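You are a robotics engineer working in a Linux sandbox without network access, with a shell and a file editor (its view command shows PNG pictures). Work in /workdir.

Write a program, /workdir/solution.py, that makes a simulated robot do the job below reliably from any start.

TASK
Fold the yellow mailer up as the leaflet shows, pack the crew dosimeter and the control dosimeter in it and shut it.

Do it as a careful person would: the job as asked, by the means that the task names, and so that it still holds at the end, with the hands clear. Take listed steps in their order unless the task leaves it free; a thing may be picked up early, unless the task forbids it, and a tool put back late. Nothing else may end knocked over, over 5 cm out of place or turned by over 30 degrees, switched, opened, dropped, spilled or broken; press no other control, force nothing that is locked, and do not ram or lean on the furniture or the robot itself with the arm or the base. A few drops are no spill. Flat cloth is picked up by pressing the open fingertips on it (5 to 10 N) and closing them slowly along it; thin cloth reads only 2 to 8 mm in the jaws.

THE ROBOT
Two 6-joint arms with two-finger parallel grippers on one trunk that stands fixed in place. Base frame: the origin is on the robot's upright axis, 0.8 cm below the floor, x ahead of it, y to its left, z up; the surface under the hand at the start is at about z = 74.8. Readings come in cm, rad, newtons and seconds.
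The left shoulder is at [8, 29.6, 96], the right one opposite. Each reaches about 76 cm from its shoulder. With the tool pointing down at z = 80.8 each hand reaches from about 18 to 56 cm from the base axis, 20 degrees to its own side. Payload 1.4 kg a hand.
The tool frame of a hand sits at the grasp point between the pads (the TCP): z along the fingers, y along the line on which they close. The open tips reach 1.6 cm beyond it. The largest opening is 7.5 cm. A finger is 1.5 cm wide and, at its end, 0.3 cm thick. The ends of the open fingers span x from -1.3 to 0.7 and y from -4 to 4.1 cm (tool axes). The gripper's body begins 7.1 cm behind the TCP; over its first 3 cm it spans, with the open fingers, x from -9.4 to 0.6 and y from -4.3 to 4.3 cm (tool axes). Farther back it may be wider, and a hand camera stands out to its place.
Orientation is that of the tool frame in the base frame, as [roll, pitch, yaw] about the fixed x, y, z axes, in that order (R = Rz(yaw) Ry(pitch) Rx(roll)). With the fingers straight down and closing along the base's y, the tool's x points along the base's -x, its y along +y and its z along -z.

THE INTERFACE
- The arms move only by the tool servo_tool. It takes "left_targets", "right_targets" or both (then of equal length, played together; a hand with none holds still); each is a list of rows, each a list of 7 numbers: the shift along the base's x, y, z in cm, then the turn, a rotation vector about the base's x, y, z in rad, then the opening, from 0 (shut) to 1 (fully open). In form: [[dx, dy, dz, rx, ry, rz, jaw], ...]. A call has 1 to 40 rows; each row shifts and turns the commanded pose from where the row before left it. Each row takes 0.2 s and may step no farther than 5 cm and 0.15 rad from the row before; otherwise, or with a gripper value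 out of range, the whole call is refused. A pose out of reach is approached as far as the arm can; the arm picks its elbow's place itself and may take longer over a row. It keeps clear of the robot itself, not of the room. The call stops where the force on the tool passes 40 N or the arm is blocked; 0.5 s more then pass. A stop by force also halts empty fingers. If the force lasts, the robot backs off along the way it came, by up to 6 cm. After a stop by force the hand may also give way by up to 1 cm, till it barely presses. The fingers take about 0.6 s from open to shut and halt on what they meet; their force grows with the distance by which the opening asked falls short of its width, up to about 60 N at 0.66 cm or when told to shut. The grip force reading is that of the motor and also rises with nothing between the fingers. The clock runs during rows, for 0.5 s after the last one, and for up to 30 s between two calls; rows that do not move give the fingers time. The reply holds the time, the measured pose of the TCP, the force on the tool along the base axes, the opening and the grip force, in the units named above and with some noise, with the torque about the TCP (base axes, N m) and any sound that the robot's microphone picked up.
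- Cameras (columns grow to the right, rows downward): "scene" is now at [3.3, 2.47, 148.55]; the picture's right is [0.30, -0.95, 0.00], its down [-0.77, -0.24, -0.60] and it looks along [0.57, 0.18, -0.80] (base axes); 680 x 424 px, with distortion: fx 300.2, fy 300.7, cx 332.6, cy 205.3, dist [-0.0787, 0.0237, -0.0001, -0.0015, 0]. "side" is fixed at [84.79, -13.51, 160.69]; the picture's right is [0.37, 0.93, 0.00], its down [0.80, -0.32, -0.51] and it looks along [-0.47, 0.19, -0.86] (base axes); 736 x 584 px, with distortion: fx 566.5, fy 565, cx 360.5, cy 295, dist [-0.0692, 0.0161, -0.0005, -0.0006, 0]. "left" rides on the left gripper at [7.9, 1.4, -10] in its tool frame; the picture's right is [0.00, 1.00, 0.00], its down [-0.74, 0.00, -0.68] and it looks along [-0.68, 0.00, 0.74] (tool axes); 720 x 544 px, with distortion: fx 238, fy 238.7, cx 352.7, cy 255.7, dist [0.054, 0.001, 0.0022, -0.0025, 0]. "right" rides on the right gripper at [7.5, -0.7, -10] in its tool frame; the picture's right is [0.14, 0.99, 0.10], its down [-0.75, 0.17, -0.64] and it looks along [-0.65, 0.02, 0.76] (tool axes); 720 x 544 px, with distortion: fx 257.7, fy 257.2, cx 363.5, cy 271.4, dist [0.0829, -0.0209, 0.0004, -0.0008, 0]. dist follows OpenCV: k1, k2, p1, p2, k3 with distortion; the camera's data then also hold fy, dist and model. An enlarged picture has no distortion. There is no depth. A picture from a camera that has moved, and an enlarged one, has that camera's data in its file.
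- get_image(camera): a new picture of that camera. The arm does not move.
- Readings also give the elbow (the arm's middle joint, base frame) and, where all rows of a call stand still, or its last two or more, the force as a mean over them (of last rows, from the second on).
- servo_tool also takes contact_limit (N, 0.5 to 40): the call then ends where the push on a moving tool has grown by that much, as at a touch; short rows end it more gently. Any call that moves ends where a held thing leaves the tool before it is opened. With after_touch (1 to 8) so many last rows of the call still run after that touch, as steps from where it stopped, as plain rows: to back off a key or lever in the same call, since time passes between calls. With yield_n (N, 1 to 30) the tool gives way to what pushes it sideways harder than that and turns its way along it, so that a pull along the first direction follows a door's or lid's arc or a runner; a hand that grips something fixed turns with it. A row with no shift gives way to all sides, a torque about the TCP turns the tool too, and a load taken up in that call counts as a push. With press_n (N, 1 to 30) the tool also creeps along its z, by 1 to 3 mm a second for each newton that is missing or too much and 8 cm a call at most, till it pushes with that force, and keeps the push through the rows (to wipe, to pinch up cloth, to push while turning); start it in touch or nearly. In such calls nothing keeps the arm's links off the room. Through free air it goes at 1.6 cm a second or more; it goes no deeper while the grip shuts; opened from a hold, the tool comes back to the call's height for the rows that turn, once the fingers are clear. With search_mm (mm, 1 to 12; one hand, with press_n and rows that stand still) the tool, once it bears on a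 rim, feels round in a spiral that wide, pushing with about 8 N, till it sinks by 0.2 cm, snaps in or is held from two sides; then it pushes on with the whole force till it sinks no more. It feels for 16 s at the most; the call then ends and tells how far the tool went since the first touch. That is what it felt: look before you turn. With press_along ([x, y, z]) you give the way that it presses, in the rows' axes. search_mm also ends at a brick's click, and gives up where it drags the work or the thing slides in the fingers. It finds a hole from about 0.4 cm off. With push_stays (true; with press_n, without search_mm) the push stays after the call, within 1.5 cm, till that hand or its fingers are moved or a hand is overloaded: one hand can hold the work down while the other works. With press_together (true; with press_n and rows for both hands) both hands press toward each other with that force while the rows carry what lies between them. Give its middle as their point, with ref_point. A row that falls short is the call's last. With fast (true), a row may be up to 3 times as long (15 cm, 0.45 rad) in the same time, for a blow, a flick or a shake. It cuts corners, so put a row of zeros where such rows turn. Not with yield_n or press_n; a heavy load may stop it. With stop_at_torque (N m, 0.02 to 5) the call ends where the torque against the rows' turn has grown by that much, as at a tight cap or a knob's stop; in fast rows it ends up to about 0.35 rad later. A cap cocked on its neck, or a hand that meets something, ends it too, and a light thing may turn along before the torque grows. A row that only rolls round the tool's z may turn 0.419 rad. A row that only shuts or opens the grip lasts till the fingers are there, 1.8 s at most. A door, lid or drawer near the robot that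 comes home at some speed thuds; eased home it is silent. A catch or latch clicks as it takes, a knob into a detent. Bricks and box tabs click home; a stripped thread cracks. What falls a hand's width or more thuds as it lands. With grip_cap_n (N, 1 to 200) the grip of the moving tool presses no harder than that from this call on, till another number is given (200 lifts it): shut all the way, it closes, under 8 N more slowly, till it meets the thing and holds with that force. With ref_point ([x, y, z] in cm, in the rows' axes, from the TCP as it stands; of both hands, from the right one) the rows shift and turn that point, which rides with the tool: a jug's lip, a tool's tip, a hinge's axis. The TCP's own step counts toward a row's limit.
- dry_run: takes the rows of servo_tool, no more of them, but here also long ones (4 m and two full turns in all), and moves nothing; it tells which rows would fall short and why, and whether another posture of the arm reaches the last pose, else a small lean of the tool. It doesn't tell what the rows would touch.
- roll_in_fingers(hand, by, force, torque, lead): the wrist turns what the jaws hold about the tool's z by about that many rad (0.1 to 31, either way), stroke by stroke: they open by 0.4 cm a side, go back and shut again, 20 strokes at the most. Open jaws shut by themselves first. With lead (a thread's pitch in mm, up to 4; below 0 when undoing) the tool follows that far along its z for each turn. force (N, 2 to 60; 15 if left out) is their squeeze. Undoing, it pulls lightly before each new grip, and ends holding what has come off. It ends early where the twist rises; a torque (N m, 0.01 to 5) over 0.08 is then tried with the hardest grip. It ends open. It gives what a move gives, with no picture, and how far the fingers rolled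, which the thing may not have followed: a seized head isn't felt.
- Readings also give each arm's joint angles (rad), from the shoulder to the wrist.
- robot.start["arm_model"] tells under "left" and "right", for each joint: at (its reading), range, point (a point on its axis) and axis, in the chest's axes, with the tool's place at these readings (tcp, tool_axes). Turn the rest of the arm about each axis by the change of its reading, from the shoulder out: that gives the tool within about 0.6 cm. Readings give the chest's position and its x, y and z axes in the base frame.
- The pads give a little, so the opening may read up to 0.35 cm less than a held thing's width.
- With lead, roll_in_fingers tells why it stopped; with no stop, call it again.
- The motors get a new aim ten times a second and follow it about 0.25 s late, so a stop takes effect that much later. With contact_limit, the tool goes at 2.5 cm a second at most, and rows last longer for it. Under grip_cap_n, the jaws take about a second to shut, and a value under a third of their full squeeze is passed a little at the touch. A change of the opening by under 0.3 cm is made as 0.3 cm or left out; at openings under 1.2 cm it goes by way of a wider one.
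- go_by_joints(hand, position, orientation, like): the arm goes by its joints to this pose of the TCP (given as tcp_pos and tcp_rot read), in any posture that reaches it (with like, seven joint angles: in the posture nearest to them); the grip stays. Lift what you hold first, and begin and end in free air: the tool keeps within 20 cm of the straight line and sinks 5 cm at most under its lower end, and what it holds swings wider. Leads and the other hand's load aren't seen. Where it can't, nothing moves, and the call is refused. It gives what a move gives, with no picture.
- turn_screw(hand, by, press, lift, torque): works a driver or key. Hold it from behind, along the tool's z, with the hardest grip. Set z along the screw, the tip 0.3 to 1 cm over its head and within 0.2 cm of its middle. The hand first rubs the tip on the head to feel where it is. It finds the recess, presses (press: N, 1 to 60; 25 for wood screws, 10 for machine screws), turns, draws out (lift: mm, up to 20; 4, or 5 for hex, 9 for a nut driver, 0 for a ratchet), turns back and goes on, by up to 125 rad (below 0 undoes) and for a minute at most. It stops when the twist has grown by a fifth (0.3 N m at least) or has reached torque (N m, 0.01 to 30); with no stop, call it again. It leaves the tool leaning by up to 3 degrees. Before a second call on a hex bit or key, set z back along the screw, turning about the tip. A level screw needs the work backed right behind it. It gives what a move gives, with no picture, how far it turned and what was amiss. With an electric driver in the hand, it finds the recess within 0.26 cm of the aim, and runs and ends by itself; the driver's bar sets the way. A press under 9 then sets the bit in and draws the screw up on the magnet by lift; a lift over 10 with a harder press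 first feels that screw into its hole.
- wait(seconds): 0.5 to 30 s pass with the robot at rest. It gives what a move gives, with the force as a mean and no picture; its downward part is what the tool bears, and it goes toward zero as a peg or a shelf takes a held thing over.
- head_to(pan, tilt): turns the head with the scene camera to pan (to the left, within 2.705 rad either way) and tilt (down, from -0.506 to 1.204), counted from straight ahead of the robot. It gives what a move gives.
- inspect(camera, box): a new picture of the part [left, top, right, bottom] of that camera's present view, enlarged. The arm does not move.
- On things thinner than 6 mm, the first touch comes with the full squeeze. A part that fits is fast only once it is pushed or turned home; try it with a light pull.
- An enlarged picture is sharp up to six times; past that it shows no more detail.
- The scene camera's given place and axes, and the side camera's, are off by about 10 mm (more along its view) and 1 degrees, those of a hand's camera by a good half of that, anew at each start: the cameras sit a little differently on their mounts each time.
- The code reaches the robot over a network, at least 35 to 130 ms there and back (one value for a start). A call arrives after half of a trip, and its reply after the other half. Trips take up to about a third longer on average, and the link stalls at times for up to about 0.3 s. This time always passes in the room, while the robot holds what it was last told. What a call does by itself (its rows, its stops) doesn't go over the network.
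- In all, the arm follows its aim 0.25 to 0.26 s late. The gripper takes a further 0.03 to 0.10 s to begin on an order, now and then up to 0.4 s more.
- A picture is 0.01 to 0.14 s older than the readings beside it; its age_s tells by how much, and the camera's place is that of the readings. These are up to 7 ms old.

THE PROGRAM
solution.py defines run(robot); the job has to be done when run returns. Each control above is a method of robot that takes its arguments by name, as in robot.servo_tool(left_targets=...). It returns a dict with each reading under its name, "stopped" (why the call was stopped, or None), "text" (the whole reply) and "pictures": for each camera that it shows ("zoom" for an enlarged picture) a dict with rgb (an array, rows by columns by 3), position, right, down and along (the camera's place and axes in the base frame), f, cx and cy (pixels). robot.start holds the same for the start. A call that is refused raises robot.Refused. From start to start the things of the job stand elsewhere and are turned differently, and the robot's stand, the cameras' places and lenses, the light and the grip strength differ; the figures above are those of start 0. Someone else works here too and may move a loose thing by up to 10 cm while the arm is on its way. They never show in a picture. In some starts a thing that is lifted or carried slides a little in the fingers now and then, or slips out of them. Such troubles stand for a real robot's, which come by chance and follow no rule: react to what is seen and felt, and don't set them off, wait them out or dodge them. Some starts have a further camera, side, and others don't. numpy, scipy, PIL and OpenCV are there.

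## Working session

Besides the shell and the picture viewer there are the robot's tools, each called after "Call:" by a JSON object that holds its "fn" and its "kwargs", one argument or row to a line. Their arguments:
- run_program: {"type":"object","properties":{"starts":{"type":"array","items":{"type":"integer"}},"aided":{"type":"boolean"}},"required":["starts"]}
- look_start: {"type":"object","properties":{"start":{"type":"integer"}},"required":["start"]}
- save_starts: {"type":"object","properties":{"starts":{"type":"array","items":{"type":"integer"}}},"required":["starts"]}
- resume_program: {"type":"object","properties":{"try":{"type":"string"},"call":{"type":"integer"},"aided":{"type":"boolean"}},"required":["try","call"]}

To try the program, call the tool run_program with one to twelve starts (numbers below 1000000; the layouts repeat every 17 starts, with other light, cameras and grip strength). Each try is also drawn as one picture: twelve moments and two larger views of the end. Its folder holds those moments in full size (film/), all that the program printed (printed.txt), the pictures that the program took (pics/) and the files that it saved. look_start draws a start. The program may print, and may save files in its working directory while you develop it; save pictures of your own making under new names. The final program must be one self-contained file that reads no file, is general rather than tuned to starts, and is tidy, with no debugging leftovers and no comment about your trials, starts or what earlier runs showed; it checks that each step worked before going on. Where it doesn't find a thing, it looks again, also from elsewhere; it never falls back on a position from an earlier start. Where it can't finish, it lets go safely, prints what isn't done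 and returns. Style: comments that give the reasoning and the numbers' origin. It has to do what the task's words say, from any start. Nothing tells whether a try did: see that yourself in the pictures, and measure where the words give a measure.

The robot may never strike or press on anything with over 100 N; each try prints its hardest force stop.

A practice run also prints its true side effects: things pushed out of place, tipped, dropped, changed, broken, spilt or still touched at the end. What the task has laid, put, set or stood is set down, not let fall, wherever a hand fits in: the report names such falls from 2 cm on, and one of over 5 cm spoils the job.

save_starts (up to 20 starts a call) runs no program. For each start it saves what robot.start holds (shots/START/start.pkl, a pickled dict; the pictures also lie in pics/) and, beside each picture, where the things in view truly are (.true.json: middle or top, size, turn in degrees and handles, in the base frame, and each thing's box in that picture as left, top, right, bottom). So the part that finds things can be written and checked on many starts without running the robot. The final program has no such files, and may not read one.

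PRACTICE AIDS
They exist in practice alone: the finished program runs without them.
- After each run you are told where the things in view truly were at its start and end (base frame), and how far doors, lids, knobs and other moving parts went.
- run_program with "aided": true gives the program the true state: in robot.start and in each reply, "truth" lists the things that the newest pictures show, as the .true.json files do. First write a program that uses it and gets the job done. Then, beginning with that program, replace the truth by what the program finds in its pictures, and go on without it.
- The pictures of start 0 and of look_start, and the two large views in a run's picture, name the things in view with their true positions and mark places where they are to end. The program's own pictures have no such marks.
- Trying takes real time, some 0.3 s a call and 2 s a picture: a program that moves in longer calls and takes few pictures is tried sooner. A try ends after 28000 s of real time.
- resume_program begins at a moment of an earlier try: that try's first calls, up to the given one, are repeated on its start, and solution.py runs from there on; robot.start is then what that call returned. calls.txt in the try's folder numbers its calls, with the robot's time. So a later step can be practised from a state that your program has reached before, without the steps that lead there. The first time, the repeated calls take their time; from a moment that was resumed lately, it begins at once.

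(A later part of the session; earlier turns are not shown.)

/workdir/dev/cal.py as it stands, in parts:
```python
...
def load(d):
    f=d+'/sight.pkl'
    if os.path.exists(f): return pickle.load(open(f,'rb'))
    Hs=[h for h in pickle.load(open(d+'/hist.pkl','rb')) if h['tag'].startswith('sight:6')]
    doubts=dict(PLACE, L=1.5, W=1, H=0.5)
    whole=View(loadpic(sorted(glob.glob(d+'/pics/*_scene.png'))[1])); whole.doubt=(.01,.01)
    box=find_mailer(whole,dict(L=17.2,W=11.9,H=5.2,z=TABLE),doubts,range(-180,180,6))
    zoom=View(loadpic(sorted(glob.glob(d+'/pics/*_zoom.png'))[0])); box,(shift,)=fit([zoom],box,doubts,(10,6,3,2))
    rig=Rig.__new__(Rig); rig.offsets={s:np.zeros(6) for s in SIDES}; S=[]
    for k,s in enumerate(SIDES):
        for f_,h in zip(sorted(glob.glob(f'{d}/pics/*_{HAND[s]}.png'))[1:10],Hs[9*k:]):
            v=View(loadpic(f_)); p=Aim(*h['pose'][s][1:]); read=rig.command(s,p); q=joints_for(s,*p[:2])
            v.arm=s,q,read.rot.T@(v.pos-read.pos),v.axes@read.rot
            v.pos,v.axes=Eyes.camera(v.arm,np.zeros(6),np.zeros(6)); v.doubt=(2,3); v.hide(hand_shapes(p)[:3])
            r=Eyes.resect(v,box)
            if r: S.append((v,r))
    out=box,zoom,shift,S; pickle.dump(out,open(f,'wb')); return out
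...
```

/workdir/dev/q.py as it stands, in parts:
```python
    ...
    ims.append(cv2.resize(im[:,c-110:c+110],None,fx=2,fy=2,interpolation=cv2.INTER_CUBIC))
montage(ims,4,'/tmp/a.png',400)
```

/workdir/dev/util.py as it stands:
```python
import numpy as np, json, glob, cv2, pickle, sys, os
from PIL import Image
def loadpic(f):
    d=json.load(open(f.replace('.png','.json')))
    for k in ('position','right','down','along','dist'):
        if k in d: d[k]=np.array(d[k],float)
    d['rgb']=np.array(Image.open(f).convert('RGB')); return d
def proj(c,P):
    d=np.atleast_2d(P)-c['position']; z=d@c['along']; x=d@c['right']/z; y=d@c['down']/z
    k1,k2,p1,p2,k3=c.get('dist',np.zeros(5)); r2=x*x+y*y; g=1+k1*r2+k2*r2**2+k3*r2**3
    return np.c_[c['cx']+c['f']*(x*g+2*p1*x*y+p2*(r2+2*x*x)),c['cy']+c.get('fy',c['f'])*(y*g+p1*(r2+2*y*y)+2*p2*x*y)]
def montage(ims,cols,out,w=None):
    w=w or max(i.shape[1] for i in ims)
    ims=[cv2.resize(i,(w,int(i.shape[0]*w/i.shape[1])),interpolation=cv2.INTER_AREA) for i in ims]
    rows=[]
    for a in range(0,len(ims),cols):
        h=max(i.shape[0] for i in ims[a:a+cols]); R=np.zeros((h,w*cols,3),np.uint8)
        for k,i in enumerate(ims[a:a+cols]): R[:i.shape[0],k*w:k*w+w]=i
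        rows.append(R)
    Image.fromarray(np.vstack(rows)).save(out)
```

Call:
{"fn": "run_program", "kwargs": {
  "starts": [204,205,206,207,208,209,210,211,212,213,214,215]
}}

```text
start 204: the program ran to its end; ended at 693 s after 333 calls; force stops 0; side effects: none; picture: runs/087_start204/film.png
truly, at the start (base frame, cm): yellow mailer middle [38.9, 10.6, 74.9], turned -24.0 degrees; crew dosimeter middle [29.8, 34.0, 75.7], turned -125.0 degrees; yellow mailer inside top [39.1, 11.0, 75.0], turned -24.0 degrees; control dosimeter middle [36.5, -17.2, 75.7], turned 42.0 degrees; yellow mailer left back ear middle [31.5, 22.9, 74.9], turned to 0.0 degrees (shut 90.0, open 0.0); yellow mailer left lid wing middle [36.2, 30.3, 74.9], turned to 0.0 degrees (shut 90.0, open 0.0); yellow mailer front wall middle [35.5, 3.0, 74.9], turned to 0.0 degrees (shut 90.0, open 0.0); yellow mailer left wall top middle [25.5, 16.6, 74.9], turned to 0.0 degrees (shut 90.0, open 0.0); yellow mailer left outer wall middle [28.0, 15.5, 74.9], turned to -0.0 degrees (shut 90.0, open 0.0); yellow mailer left inner wall middle [23.1, 17.7, 74.9], turned to 0.0 degrees (shut 90.0, open 0.0); yellow mailer left front ear middle [24.8, 7.9, 74.9], turned to -0.0 degrees (shut 90.0, open 0.0); yellow mailer back wall middle [42.3, 18.3, 74.9], turned to -0.0 degrees (shut 90.0, open 0.0); yellow mailer lid middle [45.7, 25.8, 74.9], turned to -0.0 degrees (shut 90.0, open 0.0); yellow mailer right front ear middle [46.3, -1.7, 74.9], turned to -0.0 degrees (shut 90.0, open 0.0); yellow mailer tuck flap middle [48.9, 33.1, 74.9], turned to -0.0 degrees (shut 90.0, open 0.0); yellow mailer right outer wall middle [49.8, 5.8, 74.9], turned to 0.0 degrees (shut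 90.0, open 0.0)
truly, at the end (base frame, cm): yellow mailer middle [38.8, 0.5, 74.9], turned -88.0 degrees; crew dosimeter middle [38.3, 3.3, 75.9], turned -180.0 degrees; control dosimeter middle [38.6, -2.4, 75.9], turned 1.0 degrees; yellow mailer left wall top middle [38.5, 9.7, 79.8], turned to 87.3 degrees (shut 90.0, open 0.0); yellow mailer left front ear middle [35.1, 9.6, 77.2], turned to 89.5 degrees (shut 90.0, open 0.0); yellow mailer right front ear middle [35.8, -8.8, 77.2], turned to 89.5 degrees (shut 90.0, open 0.0); yellow mailer right wall top middle [39.2, -8.7, 79.8], turned to 87.3 degrees (shut 90.0, open 0.0); yellow mailer left outer wall middle [38.5, 10.0, 77.4], turned to 89.5 degrees (shut 90.0, open 0.0); yellow mailer left inner wall middle [38.5, 9.5, 77.4], turned to 92.6 degrees (shut 90.0, open 0.0); yellow mailer right outer wall middle [39.2, -8.9, 77.4], turned to 89.5 degrees (shut 90.0, open 0.0); yellow mailer left lid wing middle [38.3, 9.1, 77.8], turned to 91.4 degrees (shut 90.0, open 0.0)
truly, parts that move: yellow mailer left back ear turns from 90 (shut) to 0 (open) degrees: 0 at the start, -10.1 to 150.7 on the way, 89.5 at the end; yellow mailer left lid wing turns from 90 (shut) to 0 (open) degrees: 0 at the start, 0 to 153.5 on the way, 91.4 at the end; yellow mailer front wall turns from 90 (shut) to 0 (open) degrees: 0 at the start, 0 to 112.5 on the way, 89.1 at the end; yellow mailer left wall top turns from 90 (shut) to 0 (open) degrees: 0 at the start, -0.5 to 101.9 on the way, 87.3 at the end; yellow mailer left outer wall turns from 90 (shut) to 0 (open) degrees: -0 at the start, -0 to 90.5 on the way, 89.5 at the end; yellow mailer left inner wall turns from 90 (shut) to 0 (open) degrees: 0 at the start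, -0.4 to 120.5 on the way, 92.6 at the end; yellow mailer left front ear turns from 90 (shut) to 0 (open) degrees: -0 at the start, -0 to 168.7 on the way, 89.5 at the end; yellow mailer back wall turns from 90 (shut) to 0 (open) degrees: -0 at the start, -0 to 145.3 on the way, 91.4 at the end
The mailer is folded, packed and shut.

start 205: the program ran to its end; ended at 678 s after 321 calls; force stops 0; side effects: none; picture: runs/087_start205/film.png
truly, at the start (base frame, cm): yellow mailer middle [34.0, 6.8, 74.6], turned 158.0 degrees; crew dosimeter middle [48.6, 28.5, 75.5], turned -20.0 degrees; yellow mailer inside top [33.8, 6.4, 74.7], turned 158.0 degrees; control dosimeter middle [38.6, -32.6, 75.5], turned -73.0 degrees; yellow mailer front wall middle [37.1, 14.8, 74.6], turned to 0.0 degrees (shut 90.0, open 0.0); yellow mailer right front ear middle [27.6, 18.5, 74.6], turned to -0.0 degrees (shut 90.0, open 0.0); yellow mailer left front ear middle [46.6, 10.9, 74.6], turned to -0.0 degrees (shut 90.0, open 0.0); yellow mailer right outer wall middle [24.0, 10.7, 74.6], turned to -0.0 degrees (shut 90.0, open 0.0); yellow mailer lid middle [27.6, -9.3, 74.6], turned to -0.0 degrees (shut 90.0, open 0.0); yellow mailer right wall top middle [21.3, 11.8, 74.6], turned to -0.0 degrees (shut 90.0, open 0.0); yellow mailer tuck flap middle [24.5, -17.0, 74.6], turned to -0.0 degrees (shut 90.0, open 0.0); yellow mailer right lid wing middle [19.0, -6.2, 74.6], turned to 0.0 degrees (shut 90.0, open 0.0); yellow mailer right inner wall middle [18.6, 12.9, 74.6], turned to -0.0 degrees (shut 90.0, open 0.0); yellow mailer back wall middle [30.7, -1.3, 74.6], turned to -0.0 degrees (shut 90.0, open 0.0); yellow mailer left lid wing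 middle [36.0, -12.9, 74.6], turned to 0.0 degrees (shut 90.0, open 0.0); yellow mailer left outer wall middle [43.9, 2.8, 74.6], turned to -0.0 degrees (shut 90.0, open 0.0)
truly, at the end (base frame, cm): yellow mailer middle [35.8, 4.2, 74.6], turned -90.0 degrees; crew dosimeter middle [34.8, 7.1, 75.7], turned -1.0 degrees; yellow mailer inside top [36.2, 4.2, 74.7], turned -90.0 degrees; control dosimeter middle [36.3, 1.0, 75.7], turned 1.0 degrees; yellow mailer left wall top middle [35.8, 11.9, 80.2], turned to 87.3 degrees (shut 90.0, open 0.0); yellow mailer left front ear middle [32.4, 11.9, 77.3], turned to 89.5 degrees (shut 90.0, open 0.0); yellow mailer left outer wall middle [35.8, 12.1, 77.4], turned to 89.5 degrees (shut 90.0, open 0.0); yellow mailer left inner wall middle [35.8, 11.7, 77.5], turned to 92.5 degrees (shut 90.0, open 0.0); yellow mailer left lid wing middle [35.7, 11.0, 77.9], turned to 96.8 degrees (shut 90.0, open 0.0); yellow mailer left back ear middle [39.1, 11.9, 77.2], turned to 89.5 degrees (shut 90.0, open 0.0)
truly, parts that move: yellow mailer front wall turns from 90 (shut) to 0 (open) degrees: 0 at the start, 0 to 121.1 on the way, 89.4 at the end; yellow mailer right front ear turns from 90 (shut) to 0 (open) degrees: -0 at the start, -0 to 158.2 on the way, 89.5 at the end; yellow mailer left front ear turns from 90 (shut) to 0 (open) degrees: -0 at the start, -0 to 161.5 on the way, 89.5 at the end; yellow mailer right outer wall turns from 90 (shut) to 0 (open) degrees: -0 at the start, -0 to 90.5 on the way, 89.5 at the end; yellow mailer lid turns from 90 (shut) to 0 (open) degrees: -0 at the start, -40.8 to 91.5 on the way, 91.5 at the end; yellow mailer right wall top turns from 90 (shut) to 0 (open) degrees: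 -0 at the start, -0.6 to 103.2 on the way, 88 at the end; yellow mailer tuck flap turns from 90 (shut) to 0 (open) degrees: -0 at the start, -17.7 to 137.6 on the way, 88 at the end; yellow mailer right lid wing turns from 90 (shut) to 0 (open) degrees: 0 at the start, 0 to 160.8 on the way, 95.9 at the end
The mailer is folded, packed and shut.

start 206: the program ran to its end; ended at 722 s after 344 calls; force stops 0; side effects: none; picture: runs/087_start206/film.png
truly, at the start (base frame, cm): yellow mailer middle [41.5, 1.8, 74.5], turned -86.0 degrees; crew dosimeter middle [55.3, 28.2, 75.4], turned -135.0 degrees; yellow mailer inside top [42.0, 1.9, 74.6], turned -86.0 degrees; control dosimeter middle [35.5, -31.3, 75.4], turned 84.0 degrees; yellow mailer right inner wall middle [42.6, -14.6, 74.5], turned to 0.0 degrees (shut 90.0, open 0.0); yellow mailer right front ear middle [33.3, -9.5, 74.5], turned to -0.0 degrees (shut 90.0, open 0.0); yellow mailer right wall top middle [42.4, -11.8, 74.5], turned to 0.0 degrees (shut 90.0, open 0.0); yellow mailer right outer wall middle [42.2, -9.0, 74.5], turned to 0.0 degrees (shut 90.0, open 0.0); yellow mailer right back ear middle [51.1, -8.4, 74.5], turned to 0.0 degrees (shut 90.0, open 0.0); yellow mailer front wall middle [32.5, 1.3, 74.5], turned to 0.0 degrees (shut 90.0, open 0.0); yellow mailer back wall middle [50.6, 2.4, 74.5], turned to -0.0 degrees (shut 90.0, open 0.0); yellow mailer right lid wing middle [60.4, -6.3, 74.5], turned to 0.0 degrees (shut 90.0, open 0.0); yellow mailer left front ear middle [32.0, 12.0, 74.5], turned to -0.0 degrees (shut 90.0, open 0.0); yellow mailer left outer wall middle [40.9, 12.6, 74.5], turned to 0.0 degrees (shut 90.0, open 0.0); yellow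 mailer left inner wall middle [40.5, 18.2, 74.5], turned to 0.0 degrees (shut 90.0, open 0.0); yellow mailer lid middle [59.5, 3.0, 74.5], turned to -0.0 degrees (shut 90.0, open 0.0)
truly, at the end (base frame, cm): yellow mailer middle [38.9, 0.3, 74.5], turned -89.0 degrees; crew dosimeter middle [37.8, 3.3, 75.6], turned -179.0 degrees; yellow mailer inside top [39.4, 0.3, 74.6], turned -89.0 degrees; control dosimeter middle [38.0, -2.6, 75.6], turned 1.0 degrees; yellow mailer left wall top middle [38.8, 8.3, 79.7], turned to 88.2 degrees (shut 90.0, open 0.0); yellow mailer left front ear middle [35.1, 8.2, 77.0], turned to 89.6 degrees (shut 90.0, open 0.0); yellow mailer left outer wall middle [38.8, 8.5, 77.2], turned to 89.5 degrees (shut 90.0, open 0.0)
truly, parts that move: yellow mailer right inner wall turns from 90 (shut) to 0 (open) degrees: 0 at the start, 0 to 107.6 on the way, 91.7 at the end; yellow mailer right front ear turns from 90 (shut) to 0 (open) degrees: -0 at the start, -0 to 162.2 on the way, 89.6 at the end; yellow mailer right wall top turns from 90 (shut) to 0 (open) degrees: 0 at the start, 0 to 103.3 on the way, 88.1 at the end; yellow mailer right outer wall turns from 90 (shut) to 0 (open) degrees: 0 at the start, 0 to 90.5 on the way, 89.5 at the end; yellow mailer right back ear turns from 90 (shut) to 0 (open) degrees: 0 at the start, -9.7 to 155 on the way, 89.6 at the end; yellow mailer front wall turns from 90 (shut) to 0 (open) degrees: 0 at the start, 0 to 120.7 on the way, 89.4 at the end; yellow mailer back wall turns from 90 (shut) to 0 (open) degrees: -0 at the start, -0 to 145.1 on the way, 90.9 at the end; yellow mailer right lid wing turns from 90 (shut) to 0 (open) degrees: 0 at the start, 0 to 157.4 on the way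, 93.9 at the end
The mailer is folded, packed and shut.

start 207: the program ran to its end; ended at 754 s after 359 calls; force stops 1, the hardest at 42 N; side effects: none; picture: runs/087_start207/film.png
truly, at the start (base frame, cm): yellow mailer middle [50.0, 9.0, 74.8], turned 88.0 degrees; crew dosimeter middle [52.1, 33.3, 75.6], turned -22.0 degrees; yellow mailer inside top [49.6, 9.0, 74.9], turned 88.0 degrees; control dosimeter middle [45.7, -19.1, 75.6], turned 24.0 degrees; yellow mailer left lid wing middle [33.2, -0.5, 74.8], turned to 0.0 degrees (shut 90.0, open 0.0); yellow mailer left back ear middle [41.6, -2.1, 74.8], turned to 0.0 degrees (shut 90.0, open 0.0); yellow mailer tuck flap middle [26.0, 9.9, 74.8], turned to -0.0 degrees (shut 90.0, open 0.0); yellow mailer lid middle [33.8, 9.6, 74.8], turned to -0.0 degrees (shut 90.0, open 0.0); yellow mailer back wall middle [41.8, 9.3, 74.8], turned to -0.0 degrees (shut 90.0, open 0.0); yellow mailer left wall top middle [49.5, -5.2, 74.8], turned to 0.0 degrees (shut 90.0, open 0.0); yellow mailer left inner wall middle [49.4, -7.9, 74.8], turned to 0.0 degrees (shut 90.0, open 0.0); yellow mailer left outer wall middle [49.6, -2.6, 74.8], turned to -0.0 degrees (shut 90.0, open 0.0); yellow mailer right lid wing middle [33.9, 19.7, 74.8], turned to 0.0 degrees (shut 90.0, open 0.0); yellow mailer right back ear middle [42.4, 20.7, 74.8], turned to 0.0 degrees (shut 90.0, open 0.0); yellow mailer left front ear middle [57.7, -2.7, 74.8], turned to -0.0 degrees (shut 90.0, open 0.0); yellow mailer front wall middle [58.2, 8.7, 74.8], turned to 0.0 degrees (shut 90.0, open 0.0)
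truly, at the end (base frame, cm): yellow mailer middle [37.5, 0.3, 74.8], turned -91.0 degrees; crew dosimeter middle [37.4, 3.0, 75.8], turned -2.0 degrees; yellow mailer inside top [37.8, 0.3, 74.9], turned -91.0 degrees; control dosimeter middle [36.9, -2.7, 75.8], turned -2.0 degrees; yellow mailer right wall top middle [37.3, -8.6, 79.7], turned to 91.4 degrees (shut 90.0, open 0.0); yellow mailer right front ear middle [34.0, -8.6, 77.2], turned to 89.5 degrees (shut 90.0, open 0.0); yellow mailer left wall top middle [37.6, 9.2, 79.8], turned to 85.5 degrees (shut 90.0, open 0.0); yellow mailer left front ear middle [34.3, 9.2, 77.2], turned to 89.5 degrees (shut 90.0, open 0.0); yellow mailer right outer wall middle [37.3, -8.9, 77.3], turned to 89.5 degrees (shut 90.0, open 0.0); yellow mailer left outer wall middle [37.6, 9.4, 77.3], turned to 89.5 degrees (shut 90.0, open 0.0); yellow mailer right inner wall middle [37.3, -8.4, 77.3], turned to 88.6 degrees (shut 90.0, open 0.0)
truly, parts that move: yellow mailer left lid wing turns from 90 (shut) to 0 (open) degrees: 0 at the start, -0.1 to 153.9 on the way, 91.7 at the end; yellow mailer left back ear turns from 90 (shut) to 0 (open) degrees: 0 at the start, -9.5 to 148.4 on the way, 89.5 at the end; yellow mailer tuck flap turns from 90 (shut) to 0 (open) degrees: -0 at the start, -18.2 to 126.6 on the way, 88.8 at the end; yellow mailer lid turns from 90 (shut) to 0 (open) degrees: -0 at the start, -36.9 to 90.7 on the way, 90.7 at the end; yellow mailer back wall turns from 90 (shut) to 0 (open) degrees: -0 at the start, -0.1 to 144.9 on the way, 91.4 at the end; yellow mailer left wall top turns from 90 (shut) to 0 (open) degrees: 0 at the start, -0.8 to 101.5 on the way, 85.5 at the end; yellow mailer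 left inner wall turns from 90 (shut) to 0 (open) degrees: 0 at the start, -0.7 to 108.1 on the way, 94.2 at the end; yellow mailer left outer wall turns from 90 (shut) to 0 (open) degrees: -0 at the start, -0.1 to 90.6 on the way, 89.5 at the end
The mailer is folded, packed and shut.

start 208: the program ran to its end; ended at 666 s after 314 calls; force stops 0; side effects: none; picture: runs/087_start208/film.png
truly, at the start (base frame, cm): yellow mailer middle [34.5, 8.2, 73.1], turned 167.0 degrees; crew dosimeter middle [39.2, 33.5, 74.0], turned 178.0 degrees; yellow mailer inside top [34.4, 7.7, 73.2], turned 167.0 degrees; control dosimeter middle [24.7, -35.6, 74.0], turned 143.0 degrees; yellow mailer front wall middle [36.6, 17.1, 73.1], turned to 0.0 degrees (shut 90.0, open 0.0); yellow mailer left front ear middle [46.6, 14.6, 73.1], turned to -0.0 degrees (shut 90.0, open 0.0); yellow mailer lid middle [30.3, -9.6, 73.1], turned to 0.0 degrees (shut 90.0, open 0.0); yellow mailer right front ear middle [26.5, 19.3, 73.1], turned to -0.0 degrees (shut 90.0, open 0.0); yellow mailer left lid wing middle [39.1, -12.0, 73.1], turned to 0.0 degrees (shut 90.0, open 0.0); yellow mailer tuck flap middle [28.3, -18.1, 73.1], turned to -0.0 degrees (shut 90.0, open 0.0); yellow mailer back wall middle [32.4, -0.8, 73.1], turned to -0.0 degrees (shut 90.0, open 0.0); yellow mailer right lid wing middle [21.3, -7.8, 73.1], turned to 0.0 degrees (shut 90.0, open 0.0); yellow mailer left back ear middle [42.5, -3.0, 73.1], turned to 0.0 degrees (shut 90.0, open 0.0); yellow mailer left outer wall middle [44.8, 5.7, 73.1], turned to 0.0 degrees (shut 90.0, open 0.0); yellow mailer right back ear middle [22.3, 1.8, 73.1], turned to 0.0 degrees (shut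 90.0, open 0.0); yellow mailer right outer wall middle [24.1, 10.6, 73.1], turned to -0.0 degrees (shut 90.0, open 0.0)
truly, at the end (base frame, cm): yellow mailer middle [38.0, 1.3, 73.1], turned -88.0 degrees; crew dosimeter middle [37.3, 4.1, 74.2], turned -179.0 degrees; yellow mailer inside top [38.4, 1.4, 73.2], turned -88.0 degrees; control dosimeter middle [37.4, -1.6, 74.2], turned -177.0 degrees; yellow mailer left wall top middle [37.7, 8.9, 78.8], turned to 88.0 degrees (shut 90.0, open 0.0)
truly, parts that move: yellow mailer front wall turns from 90 (shut) to 0 (open) degrees: 0 at the start, 0 to 121 on the way, 89.4 at the end; yellow mailer left front ear turns from 90 (shut) to 0 (open) degrees: -0 at the start, -0 to 161.8 on the way, 89.6 at the end; yellow mailer lid turns from 90 (shut) to 0 (open) degrees: 0 at the start, -35.9 to 91.5 on the way, 91.5 at the end; yellow mailer right front ear turns from 90 (shut) to 0 (open) degrees: -0 at the start, -0 to 161.5 on the way, 89.6 at the end; yellow mailer left lid wing turns from 90 (shut) to 0 (open) degrees: 0 at the start, 0 to 158.3 on the way, 94.4 at the end; yellow mailer tuck flap turns from 90 (shut) to 0 (open) degrees: -0 at the start, -17.9 to 129.8 on the way, 88 at the end; yellow mailer back wall turns from 90 (shut) to 0 (open) degrees: -0 at the start, -0 to 146.7 on the way, 90.4 at the end; yellow mailer right lid wing turns from 90 (shut) to 0 (open) degrees: 0 at the start, 0 to 159.8 on the way, 95.3 at the end
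The mailer is folded, packed and shut.

start 209: the program ran to its end; ended at 728 s after 336 calls; force stops 0; side effects: none; picture: runs/087_start209/film.png
truly, at the start (base frame, cm): yellow mailer middle [35.9, 5.3, 74.4], turned -90.0 degrees; crew dosimeter middle [42.8, -28.7, 75.2], turned 54.0 degrees; yellow mailer inside top [36.3, 5.3, 74.5], turned -90.0 degrees; control dosimeter middle [41.0, 36.2, 75.2], turned -145.0 degrees; yellow mailer left inner wall middle [35.8, 22.0, 74.4], turned to 0.0 degrees (shut 90.0, open 0.0); yellow mailer left wall top middle [35.8, 19.2, 74.4], turned to 0.0 degrees (shut 90.0, open 0.0); yellow mailer left outer wall middle [35.9, 16.4, 74.4], turned to -0.0 degrees (shut 90.0, open 0.0); yellow mailer left back ear middle [43.8, 15.9, 74.4], turned to 0.0 degrees (shut 90.0, open 0.0); yellow mailer left front ear middle [27.9, 15.9, 74.4], turned to -0.0 degrees (shut 90.0, open 0.0); yellow mailer right front ear middle [28.0, -5.4, 74.4], turned to -0.0 degrees (shut 90.0, open 0.0); yellow mailer left lid wing middle [52.2, 14.9, 74.4], turned to 0.0 degrees (shut 90.0, open 0.0); yellow mailer back wall middle [44.0, 5.3, 74.4], turned to -0.0 degrees (shut 90.0, open 0.0); yellow mailer right wall top middle [36.0, -8.7, 74.4], turned to 0.0 degrees (shut 90.0, open 0.0); yellow mailer right outer wall middle [36.0, -5.8, 74.4], turned to -0.0 degrees (shut 90.0, open 0.0); yellow mailer right inner wall middle [36.0, -11.5, 74.4], turned to 0.0 degrees (shut 90.0, open 0.0); yellow mailer front wall middle [27.9, 5.2, 74.4], turned to 0.0 degrees (shut 90.0, open 0.0)
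truly, at the end (base frame, cm): yellow mailer middle [37.8, 0.5, 74.4], turned -90.0 degrees; crew dosimeter middle [37.5, -2.5, 75.4], turned -1.0 degrees; yellow mailer inside top [38.2, 0.5, 74.5], turned -90.0 degrees; control dosimeter middle [37.7, 3.4, 75.4], turned -180.0 degrees; yellow mailer right wall top middle [37.9, -7.8, 79.6], turned to 93.0 degrees (shut 90.0, open 0.0); yellow mailer right front ear middle [34.8, -7.8, 76.8], turned to 89.5 degrees (shut 90.0, open 0.0); yellow mailer left wall top middle [37.8, 8.7, 79.6], turned to 93.9 degrees (shut 90.0, open 0.0); yellow mailer left front ear middle [34.7, 8.7, 76.8], turned to 89.5 degrees (shut 90.0, open 0.0)
truly, parts that move: yellow mailer left inner wall turns from 90 (shut) to 0 (open) degrees: 0 at the start, -0.5 to 111.1 on the way, 85.9 at the end; yellow mailer left wall top turns from 90 (shut) to 0 (open) degrees: 0 at the start, -0.6 to 102.9 on the way, 93.9 at the end; yellow mailer left outer wall turns from 90 (shut) to 0 (open) degrees: -0 at the start, -0 to 90.6 on the way, 89.5 at the end; yellow mailer left back ear turns from 90 (shut) to 0 (open) degrees: 0 at the start, -9.4 to 146.4 on the way, 89.5 at the end; yellow mailer left front ear turns from 90 (shut) to 0 (open) degrees: -0 at the start, -0 to 163.5 on the way, 89.5 at the end; yellow mailer right front ear turns from 90 (shut) to 0 (open) degrees: -0 at the start, -0 to 163.1 on the way, 89.5 at the end; yellow mailer left lid wing turns from 90 (shut) to 0 (open) degrees: 0 at the start, 0 to 154.7 on the way, 92.1 at the end; yellow mailer back wall turns from 90 (shut) to 0 (open) degrees: -0 at the start, -0 to 145.1 on the way, 91 at the end
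The mailer is folded, packed and shut.

start 210: the program ran to its end; ended at 705 s after 338 calls; force stops 0; side effects: none; picture: runs/087_start210/film.png
truly, at the start (base frame, cm): yellow mailer middle [38.7, -3.1, 73.4], turned -80.0 degrees; crew dosimeter middle [51.8, 21.9, 74.2], turned 178.0 degrees; yellow mailer inside top [39.2, -3.1, 73.5], turned -80.0 degrees; control dosimeter middle [52.6, -33.0, 74.2], turned 44.0 degrees; yellow mailer left inner wall middle [35.8, 13.0, 73.4], turned to 0.0 degrees (shut 90.0, open 0.0); yellow mailer right inner wall middle [41.6, -19.2, 73.4], turned to 0.0 degrees (shut 90.0, open 0.0); yellow mailer left wall top middle [36.3, 10.3, 73.4], turned to 0.0 degrees (shut 90.0, open 0.0); yellow mailer right front ear middle [32.0, -15.4, 73.4], turned to -0.0 degrees (shut 90.0, open 0.0); yellow mailer right wall top middle [41.1, -16.6, 73.4], turned to 0.0 degrees (shut 90.0, open 0.0)
truly, at the end (base frame, cm): yellow mailer middle [38.4, -0.6, 73.4], turned -90.0 degrees; crew dosimeter middle [37.9, 2.2, 74.4], turned 179.0 degrees; yellow mailer inside top [38.8, -0.6, 73.5], turned -90.0 degrees; control dosimeter middle [37.6, -3.4, 74.4], turned -1.0 degrees
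truly, parts that move: yellow mailer left inner wall turns from 90 (shut) to 0 (open) degrees: 0 at the start, 0 to 106.5 on the way, 90.7 at the end; yellow mailer right inner wall turns from 90 (shut) to 0 (open) degrees: 0 at the start, 0 to 106.6 on the way, 90.8 at the end; yellow mailer left wall top turns from 90 (shut) to 0 (open) degrees: 0 at the start, 0 to 102.1 on the way, 88.5 at the end; yellow mailer right front ear turns from 90 (shut) to 0 (open) degrees: -0 at the start, -0 to 159.3 on the way, 89.6 at the end; yellow mailer right wall top turns from 90 (shut) to 0 (open) degrees: 0 at the start, 0 to 101.8 on the way, 88.3 at the end; yellow mailer right outer wall turns from 90 (shut) to 0 (open) degrees: 0 at the start, 0 to 90.5 on the way, 89.5 at the end; yellow mailer left outer wall turns from 90 (shut) to 0 (open) degrees: 0 at the start, 0 to 90.6 on the way, 89.5 at the end; yellow mailer left back ear turns from 90 (shut) to 0 (open) degrees: 0 at the start, -9.7 to 153 on the way, 89.6 at the end
The mailer is folded, packed and shut.

start 211: the program ran to its end; ended at 703 s after 326 calls; force stops 0; side effects: none; picture: runs/087_start211/film.png
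truly, at the start (base frame, cm): yellow mailer middle [40.1, -6.8, 74.1], turned -136.0 degrees; crew dosimeter middle [52.9, 24.5, 74.9], turned -6.0 degrees; yellow mailer inside top [40.4, -7.1, 74.2], turned -136.0 degrees; control dosimeter middle [25.9, -36.6, 74.9], turned -35.0 degrees; yellow mailer right back ear middle [37.7, -20.8, 74.1], turned to 0.0 degrees (shut 90.0, open 0.0); yellow mailer right outer wall middle [31.8, -14.7, 74.1], turned to 0.0 degrees (shut 90.0, open 0.0); yellow mailer right wall top middle [29.9, -16.6, 74.1], turned to 0.0 degrees (shut 90.0, open 0.0); yellow mailer right inner wall middle [28.0, -18.4, 74.1], turned to 0.0 degrees (shut 90.0, open 0.0); yellow mailer right lid wing middle [44.8, -26.1, 74.1], turned to 0.0 degrees (shut 90.0, open 0.0); yellow mailer back wall middle [46.0, -12.9, 74.1], turned to -0.0 degrees (shut 90.0, open 0.0); yellow mailer right front ear middle [26.0, -8.7, 74.1], turned to -0.0 degrees (shut 90.0, open 0.0); yellow mailer lid middle [51.8, -19.0, 74.1], turned to 0.0 degrees (shut 90.0, open 0.0); yellow mailer front wall middle [34.2, -0.7, 74.1], turned to 0.0 degrees (shut 90.0, open 0.0); yellow mailer tuck flap middle [57.5, -24.8, 74.1], turned to -0.0 degrees (shut 90.0, open 0.0); yellow mailer left back ear middle [54.1, -4.9, 74.1], turned to 0.0 degrees (shut 90.0, open 0.0); yellow mailer left outer wall middle [48.3, 1.1, 74.1], turned to 0.0 degrees (shut 90.0, open 0.0)
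truly, at the end (base frame, cm): yellow mailer middle [38.3, -0.5, 74.1], turned -89.0 degrees; crew dosimeter middle [38.1, 2.6, 75.1], turned -1.0 degrees; yellow mailer inside top [38.8, -0.5, 74.2], turned -89.0 degrees; control dosimeter middle [37.6, -3.7, 75.1], turned 1.0 degrees; yellow mailer left wall top middle [38.2, 8.3, 79.0], turned to 88.8 degrees (shut 90.0, open 0.0); yellow mailer left front ear middle [34.7, 8.2, 76.4], turned to 89.5 degrees (shut 90.0, open 0.0); yellow mailer left outer wall middle [38.2, 8.5, 76.6], turned to 89.5 degrees (shut 90.0, open 0.0)
truly, parts that move: yellow mailer right back ear turns from 90 (shut) to 0 (open) degrees: 0 at the start, -0.8 to 153.5 on the way, 89.6 at the end; yellow mailer right outer wall turns from 90 (shut) to 0 (open) degrees: 0 at the start, 0 to 90.6 on the way, 89.5 at the end; yellow mailer right wall top turns from 90 (shut) to 0 (open) degrees: 0 at the start, -0.7 to 103.2 on the way, 88.5 at the end; yellow mailer right inner wall turns from 90 (shut) to 0 (open) degrees: 0 at the start, -0.1 to 107.1 on the way, 91.5 at the end; yellow mailer right lid wing turns from 90 (shut) to 0 (open) degrees: 0 at the start, 0 to 149.7 on the way, 89.2 at the end; yellow mailer back wall turns from 90 (shut) to 0 (open) degrees: -0 at the start, -0 to 146.4 on the way, 91.4 at the end; yellow mailer right front ear turns from 90 (shut) to 0 (open) degrees: -0 at the start, -0 to 159.3 on the way, 89.5 at the end; yellow mailer lid turns from 90 (shut) to 0 (open) degrees: 0 at the start, -35.5 to 90.6 on the way, 90.6 at the end
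The mailer is folded, packed and shut.

start 212: the program ran to its end; ended at 751 s after 345 calls; force stops 0; side effects: none; picture: runs/087_start212/film.png
truly, at the start (base frame, cm): yellow mailer middle [42.3, 14.4, 74.8], turned -100.0 degrees; crew dosimeter middle [57.0, 46.3, 75.5], turned 93.0 degrees; yellow mailer inside top [42.7, 14.3, 74.9], turned -100.0 degrees; control dosimeter middle [71.0, -13.6, 75.5], turned -82.0 degrees; yellow mailer left front ear middle [35.5, 26.8, 74.8], turned to -0.0 degrees (shut 90.0, open 0.0); yellow mailer left inner wall middle [45.3, 31.7, 74.8], turned to 0.0 degrees (shut 90.0, open 0.0); yellow mailer left wall top middle [44.8, 28.7, 74.8], turned to 0.0 degrees (shut 90.0, open 0.0); yellow mailer left outer wall middle [44.3, 25.6, 74.8], turned to 0.0 degrees (shut 90.0, open 0.0); yellow mailer right inner wall middle [39.2, -2.9, 74.8], turned to 0.0 degrees (shut 90.0, open 0.0); yellow mailer front wall middle [33.5, 15.9, 74.8], turned to 0.0 degrees (shut 90.0, open 0.0)
truly, at the end (base frame, cm): yellow mailer middle [42.9, -0.2, 74.8], turned -87.0 degrees; crew dosimeter middle [41.1, 2.7, 75.7], turned 3.0 degrees; yellow mailer inside top [43.3, -0.2, 74.9], turned -87.0 degrees; control dosimeter middle [41.5, -3.2, 75.7], turned -177.0 degrees
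truly, parts that move: yellow mailer left front ear turns from 90 (shut) to 0 (open) degrees: -0 at the start, -0 to 159.2 on the way, 89.5 at the end; yellow mailer left inner wall turns from 90 (shut) to 0 (open) degrees: 0 at the start, 0 to 114.2 on the way, 92.7 at the end; yellow mailer left wall top turns from 90 (shut) to 0 (open) degrees: 0 at the start, 0 to 103.4 on the way, 86.5 at the end; yellow mailer left outer wall turns from 90 (shut) to 0 (open) degrees: 0 at the start, -2.1 to 90.5 on the way, 89.5 at the end; yellow mailer right inner wall turns from 90 (shut) to 0 (open) degrees: 0 at the start, 0 to 109.1 on the way, 92.6 at the end; yellow mailer front wall turns from 90 (shut) to 0 (open) degrees: 0 at the start, 0 to 106.3 on the way, 89.4 at the end; yellow mailer left back ear turns from 90 (shut) to 0 (open) degrees: 0 at the start, -9.6 to 158.2 on the way, 89.5 at the end; yellow mailer right outer wall turns from 90 (shut) to 0 (open) degrees: 0 at the start, 0 to 90.5 on the way, 89.5 at the end
The mailer is folded, packed and shut.

start 213: the program ran to its end; ended at 675 s after 320 calls; force stops 0; side effects: none; picture: runs/087_start213/film.png
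truly, at the start (base frame, cm): yellow mailer middle [39.1, 1.0, 73.5], turned -139.0 degrees; crew dosimeter middle [61.1, -29.0, 74.3], turned -17.0 degrees; yellow mailer inside top [39.4, 0.7, 73.6], turned -139.0 degrees; control dosimeter middle [48.5, 25.6, 74.3], turned 27.0 degrees; yellow mailer left front ear middle [41.5, 14.7, 73.5], turned to -0.0 degrees (shut 90.0, open 0.0); yellow mailer front wall middle [33.3, 7.8, 73.5], turned to 0.0 degrees (shut 90.0, open 0.0); yellow mailer left outer wall middle [47.3, 8.1, 73.5], turned to 0.0 degrees (shut 90.0, open 0.0); yellow mailer left wall top middle [49.4, 9.9, 73.5], turned to 0.0 degrees (shut 90.0, open 0.0); yellow mailer left inner wall middle [51.5, 11.7, 73.5], turned to 0.0 degrees (shut 90.0, open 0.0); yellow mailer right front ear middle [25.2, 0.7, 73.5], turned to -0.0 degrees (shut 90.0, open 0.0); yellow mailer left back ear middle [53.0, 1.4, 73.5], turned to 0.0 degrees (shut 90.0, open 0.0); yellow mailer right outer wall middle [31.0, -6.0, 73.5], turned to 0.0 degrees (shut 90.0, open 0.0); yellow mailer back wall middle [45.0, -5.8, 73.5], turned to -0.0 degrees (shut 90.0, open 0.0); yellow mailer right wall top middle [28.8, -7.9, 73.5], turned to 0.0 degrees (shut 90.0, open 0.0); yellow mailer right inner wall middle [26.8, -9.7, 73.5], turned to 0.0 degrees (shut 90.0, open 0.0); yellow mailer right back ear middle [36.7, -12.7, 73.5], turned to 0.0 degrees (shut 90.0, open 0.0)
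truly, at the end (base frame, cm): yellow mailer middle [38.6, 0.7, 73.5], turned -88.0 degrees; crew dosimeter middle [39.0, -2.3, 74.5], turned 3.0 degrees; yellow mailer inside top [39.1, 0.7, 73.6], turned -88.0 degrees
truly, parts that move: yellow mailer left front ear turns from 90 (shut) to 0 (open) degrees: -0 at the start, -0 to 162 on the way, 89.6 at the end; yellow mailer front wall turns from 90 (shut) to 0 (open) degrees: 0 at the start, 0 to 120.3 on the way, 89.3 at the end; yellow mailer left outer wall turns from 90 (shut) to 0 (open) degrees: 0 at the start, 0 to 90.6 on the way, 89.5 at the end; yellow mailer left wall top turns from 90 (shut) to 0 (open) degrees: 0 at the start, -0.4 to 102.3 on the way, 90.1 at the end; yellow mailer left inner wall turns from 90 (shut) to 0 (open) degrees: 0 at the start, -0.4 to 107.8 on the way, 89.7 at the end; yellow mailer right front ear turns from 90 (shut) to 0 (open) degrees: -0 at the start, -0 to 164.9 on the way, 89.6 at the end; yellow mailer left back ear turns from 90 (shut) to 0 (open) degrees: 0 at the start, -9.6 to 152.2 on the way, 89.6 at the end; yellow mailer right outer wall turns from 90 (shut) to 0 (open) degrees: 0 at the start, 0 to 90.5 on the way, 89.5 at the end
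The mailer is folded, packed and shut.

start 214: the program ran to its end; ended at 707 s after 330 calls; force stops 0; side effects: none; picture: runs/087_start214/film.png
truly, at the start (base frame, cm): yellow mailer middle [37.0, 8.6, 74.0], turned 136.0 degrees; crew dosimeter middle [31.6, 36.0, 74.7], turned -143.0 degrees; yellow mailer inside top [36.7, 8.2, 74.1], turned 136.0 degrees; control dosimeter middle [37.7, -18.5, 74.7], turned -109.0 degrees; yellow mailer lid middle [24.4, -4.5, 74.0], turned to 0.0 degrees (shut 90.0, open 0.0); yellow mailer right front ear middle [35.2, 22.7, 74.0], turned to -0.0 degrees (shut 90.0, open 0.0); yellow mailer back wall middle [30.7, 2.0, 74.0], turned to -0.0 degrees (shut 90.0, open 0.0); yellow mailer right wall top middle [26.6, 18.6, 74.0], turned to 0.0 degrees (shut 90.0, open 0.0); yellow mailer right inner wall middle [24.4, 20.6, 74.0], turned to 0.0 degrees (shut 90.0, open 0.0); yellow mailer right outer wall middle [28.8, 16.5, 74.0], turned to 0.0 degrees (shut 90.0, open 0.0); yellow mailer left lid wing middle [31.3, -11.5, 74.0], turned to 0.0 degrees (shut 90.0, open 0.0); yellow mailer tuck flap middle [18.4, -10.7, 74.0], turned to -0.0 degrees (shut 90.0, open 0.0); yellow mailer right lid wing middle [17.1, 2.2, 74.0], turned to 0.0 degrees (shut 90.0, open 0.0); yellow mailer left back ear middle [38.8, -5.6, 74.0], turned to 0.0 degrees (shut 90.0, open 0.0); yellow mailer right back ear middle [22.8, 9.8, 74.0], turned to 0.0 degrees (shut 90.0, open 0.0); yellow mailer front wall middle [43.3, 15.1, 74.0], turned to 0.0 degrees (shut 90.0, open 0.0)
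truly, at the end (base frame, cm): yellow mailer middle [38.3, 0.3, 74.0], turned -89.0 degrees; crew dosimeter middle [38.1, 3.2, 74.9], turned -180.0 degrees; yellow mailer inside top [38.8, 0.3, 74.1], turned -89.0 degrees; control dosimeter middle [38.3, -2.9, 74.9], turned -180.0 degrees; yellow mailer left wall top middle [38.2, 8.7, 79.6], turned to 87.4 degrees (shut 90.0, open 0.0); yellow mailer left front ear middle [34.6, 8.6, 76.6], turned to 89.6 degrees (shut 90.0, open 0.0); yellow mailer right wall top middle [38.4, -8.1, 79.6], turned to 87.8 degrees (shut 90.0, open 0.0); yellow mailer left outer wall middle [38.2, 8.9, 76.8], turned to 89.5 degrees (shut 90.0, open 0.0)
truly, parts that move: yellow mailer lid turns from 90 (shut) to 0 (open) degrees: 0 at the start, -37.1 to 91.5 on the way, 91.5 at the end; yellow mailer right front ear turns from 90 (shut) to 0 (open) degrees: -0 at the start, -0 to 163.6 on the way, 89.6 at the end; yellow mailer back wall turns from 90 (shut) to 0 (open) degrees: -0 at the start, -0.1 to 145.3 on the way, 90.4 at the end; yellow mailer right wall top turns from 90 (shut) to 0 (open) degrees: 0 at the start, -0.3 to 103.5 on the way, 87.8 at the end; yellow mailer right inner wall turns from 90 (shut) to 0 (open) degrees: 0 at the start, -0.1 to 105.6 on the way, 92.1 at the end; yellow mailer right outer wall turns from 90 (shut) to 0 (open) degrees: 0 at the start, 0 to 90.5 on the way, 89.5 at the end; yellow mailer left lid wing turns from 90 (shut) to 0 (open) degrees: 0 at the start, -0.5 to 156.8 on the way, 93.5 at the end; yellow mailer tuck flap turns from 90 (shut) to 0 (open) degrees: -0 at the start, -18.6 to 125.4 on the way, 88 at the end
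The mailer is folded, packed and shut.

start 215: the program ran to its end; ended at 702 s after 334 calls; force stops 0; side effects: none; picture: runs/087_start215/film.png
truly, at the start (base frame, cm): yellow mailer middle [48.1, -3.7, 73.1], turned -156.0 degrees; crew dosimeter middle [46.0, 21.0, 73.9], turned 113.0 degrees; yellow mailer inside top [48.2, -4.1, 73.2], turned -156.0 degrees; control dosimeter middle [42.7, -33.2, 73.9], turned -131.0 degrees; yellow mailer right back ear middle [40.9, -15.8, 73.1], turned to 0.0 degrees (shut 90.0, open 0.0); yellow mailer right lid wing middle [45.4, -23.2, 73.1], turned to 0.0 degrees (shut 90.0, open 0.0); yellow mailer right inner wall middle [32.2, -10.7, 73.1], turned to 0.0 degrees (shut 90.0, open 0.0); yellow mailer right wall top middle [34.7, -9.6, 73.1], turned to 0.0 degrees (shut 90.0, open 0.0); yellow mailer right outer wall middle [37.3, -8.5, 73.1], turned to -0.0 degrees (shut 90.0, open 0.0); yellow mailer front wall middle [44.7, 3.9, 73.1], turned to 0.0 degrees (shut 90.0, open 0.0); yellow mailer right front ear middle [34.3, -0.9, 73.1], turned to -0.0 degrees (shut 90.0, open 0.0); yellow mailer back wall middle [51.4, -11.3, 73.1], turned to -0.0 degrees (shut 90.0, open 0.0); yellow mailer lid middle [54.7, -18.8, 73.1], turned to -0.0 degrees (shut 90.0, open 0.0); yellow mailer left front ear middle [55.3, 8.4, 73.1], turned to -0.0 degrees (shut 90.0, open 0.0); yellow mailer tuck flap middle [57.9, -26.0, 73.1], turned to -0.0 degrees (shut 90.0, open 0.0); yellow mailer left outer wall middle [58.8, 1.0, 73.1], turned to -0.0 degrees (shut 90.0, open 0.0)
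truly, at the end (base frame, cm): yellow mailer middle [45.3, 0.6, 73.1], turned -85.0 degrees; crew dosimeter middle [44.9, 3.5, 74.1], turned -175.0 degrees; yellow mailer inside top [45.7, 0.6, 73.2], turned -85.0 degrees
truly, parts that move: yellow mailer right back ear turns from 90 (shut) to 0 (open) degrees: 0 at the start, -7.1 to 152.5 on the way, 89.5 at the end; yellow mailer right lid wing turns from 90 (shut) to 0 (open) degrees: 0 at the start, 0 to 156.5 on the way, 93.3 at the end; yellow mailer right inner wall turns from 90 (shut) to 0 (open) degrees: 0 at the start, 0 to 112.2 on the way, 89.7 at the end; yellow mailer right wall top turns from 90 (shut) to 0 (open) degrees: 0 at the start, 0 to 103.1 on the way, 90.3 at the end; yellow mailer right outer wall turns from 90 (shut) to 0 (open) degrees: -0 at the start, -0.5 to 90.6 on the way, 89.5 at the end; yellow mailer front wall turns from 90 (shut) to 0 (open) degrees: 0 at the start, -0.4 to 106.1 on the way, 89.3 at the end; yellow mailer right front ear turns from 90 (shut) to 0 (open) degrees: -0 at the start, -0 to 167.5 on the way, 89.5 at the end; yellow mailer back wall turns from 90 (shut) to 0 (open) degrees: -0 at the start, -0.1 to 143.8 on the way, 90.6 at the end
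The mailer is folded, packed and shut.
```

```bash
cd /workdir/dev && mkdir -p v087 && cp core.py see.py eyes.py job?.py ../solution.py v087/; ls ../runs/087_start207 ../runs/087_start207/film; grep -n -i -B4 -A4 "stop" ../runs/087_start207/calls.txt | cut -c1-200 | head -40; head -5 ../runs/087_start207/calls.txt
```

```text
../runs/087_start207:
calls.txt
film
film.png
pics
printed.txt
solution.py

../runs/087_start207/film:
00_0s.png
01_37s.png
02_70s.png
03_108s.png
04_143s.png
05_197s.png
06_282s.png
07_410s.png
08_509s.png
09_566s.png
10_666s.png
11_754s.png
1 2.6 s servo_tool
2 3.8 s head_to
3 4.9 s wait
4 5.0 s get_image
5 5.6 s inspect
```

View /workdir/runs/087_start207/film.png

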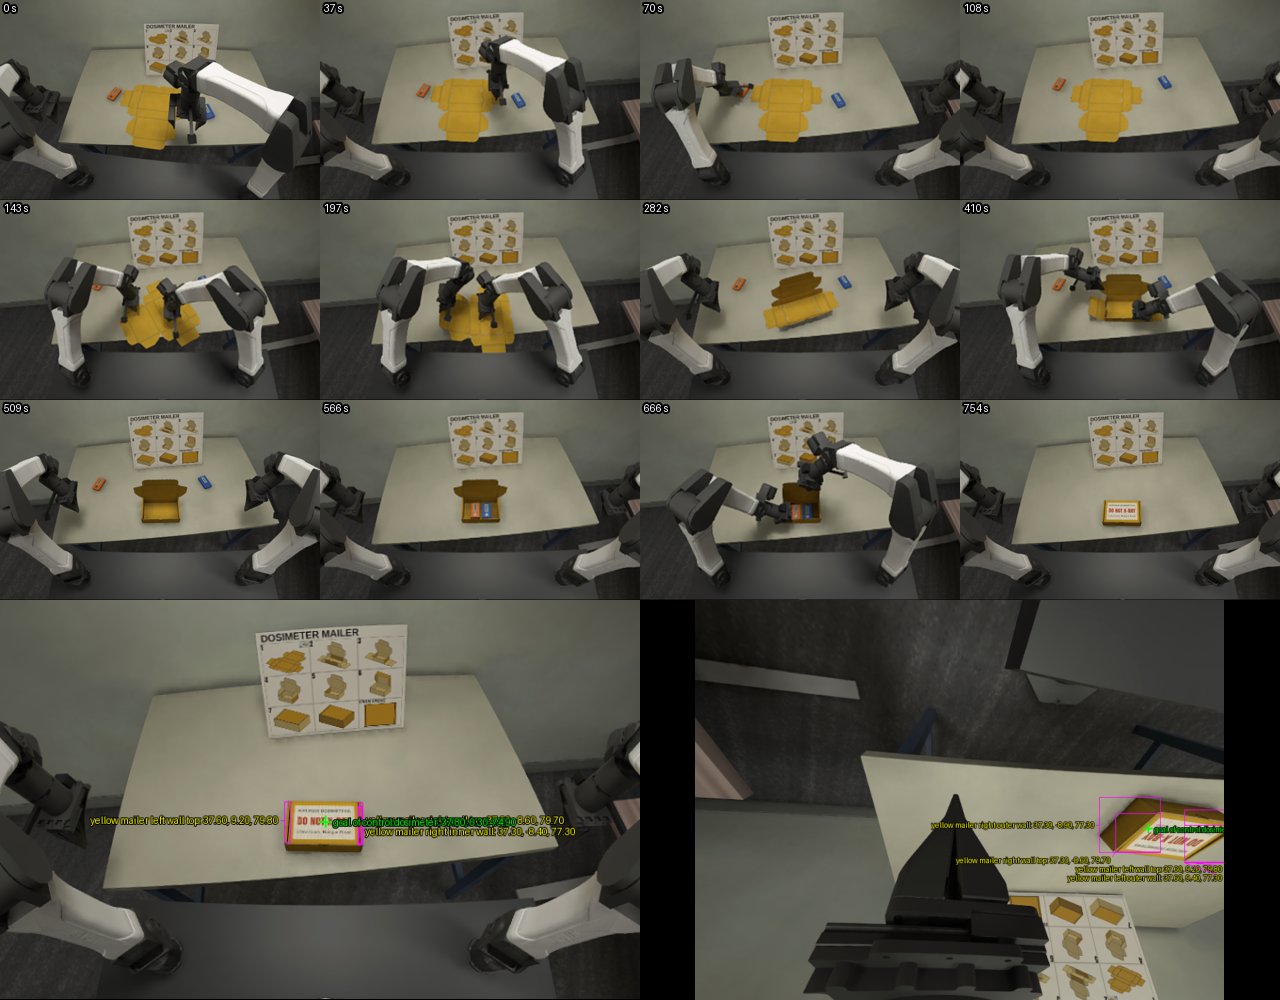

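```bash
cd /workdir/dev && cat > ends.py <<'E'
from util import *
ims=[]
for d in sorted(glob.glob('../runs/'+sys.argv[1]+'*')):
    z=np.array(Image.open(sorted(glob.glob(d+'/pics/*_zoom.png'))[-1]).convert('RGB')); z=cv2.resize(z,(400,300),interpolation=cv2.INTER_AREA)
    cv2.putText(z,d[-3:],(5,25),0,.8,(255,0,0),2); ims.append(z)
montage(ims,4,'/tmp/a.png',400)
E
python3 ends.py 087; sed -n 46,80p ../runs/087_start207/calls.txt | tr '\n' ';'; ls ../runs/087_start207/pics | grep png | sed -n 24,45p | tr '\n' ' '
```

```text
46 63.3 s get_image;47 63.5 s inspect;48 63.7 s get_image;49 63.8 s inspect;50 67.5 s servo_tool;51 69.5 s servo_tool;52 71.7 s servo_tool;53 75.8 s servo_tool;54 76.6 s go_by_joints;55 76.7 s get_image;56 76.8 s inspect;57 77.0 s get_image;58 77.1 s inspect;59 80.3 s servo_tool;60 82.3 s servo_tool;61 83.6 s servo_tool;62 84.8 s servo_tool;63 86.0 s servo_tool;64 87.2 s servo_tool;65 90.7 s servo_tool;66 94.1 s servo_tool;67 95.0 s go_by_joints;68 95.1 s get_image;69 95.2 s inspect;70 98.4 s servo_tool;71 100.1 s servo_tool;72 101.3 s servo_tool;73 104.7 s servo_tool;74 108.3 s servo_tool;75 109.2 s go_by_joints;76 109.2 s get_image;77 109.4 s inspect;78 109.5 s inspect;79 113.4 s servo_tool;80 115.2 s servo_tool;048_right.png 051_right.png 053_zoom.png 054_scene.png 055_zoom.png 056_scene.png 057_zoom.png 065_scene.png 066_zoom.png 067_scene.png 068_zoom.png 080_scene.png 081_zoom.png 090_scene.png 091_zoom.png 092_zoom.png 100_zoom.png 107_zoom.png 108_scene.png 109_zoom.png 116_zoom.png 117_scene.png 
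```

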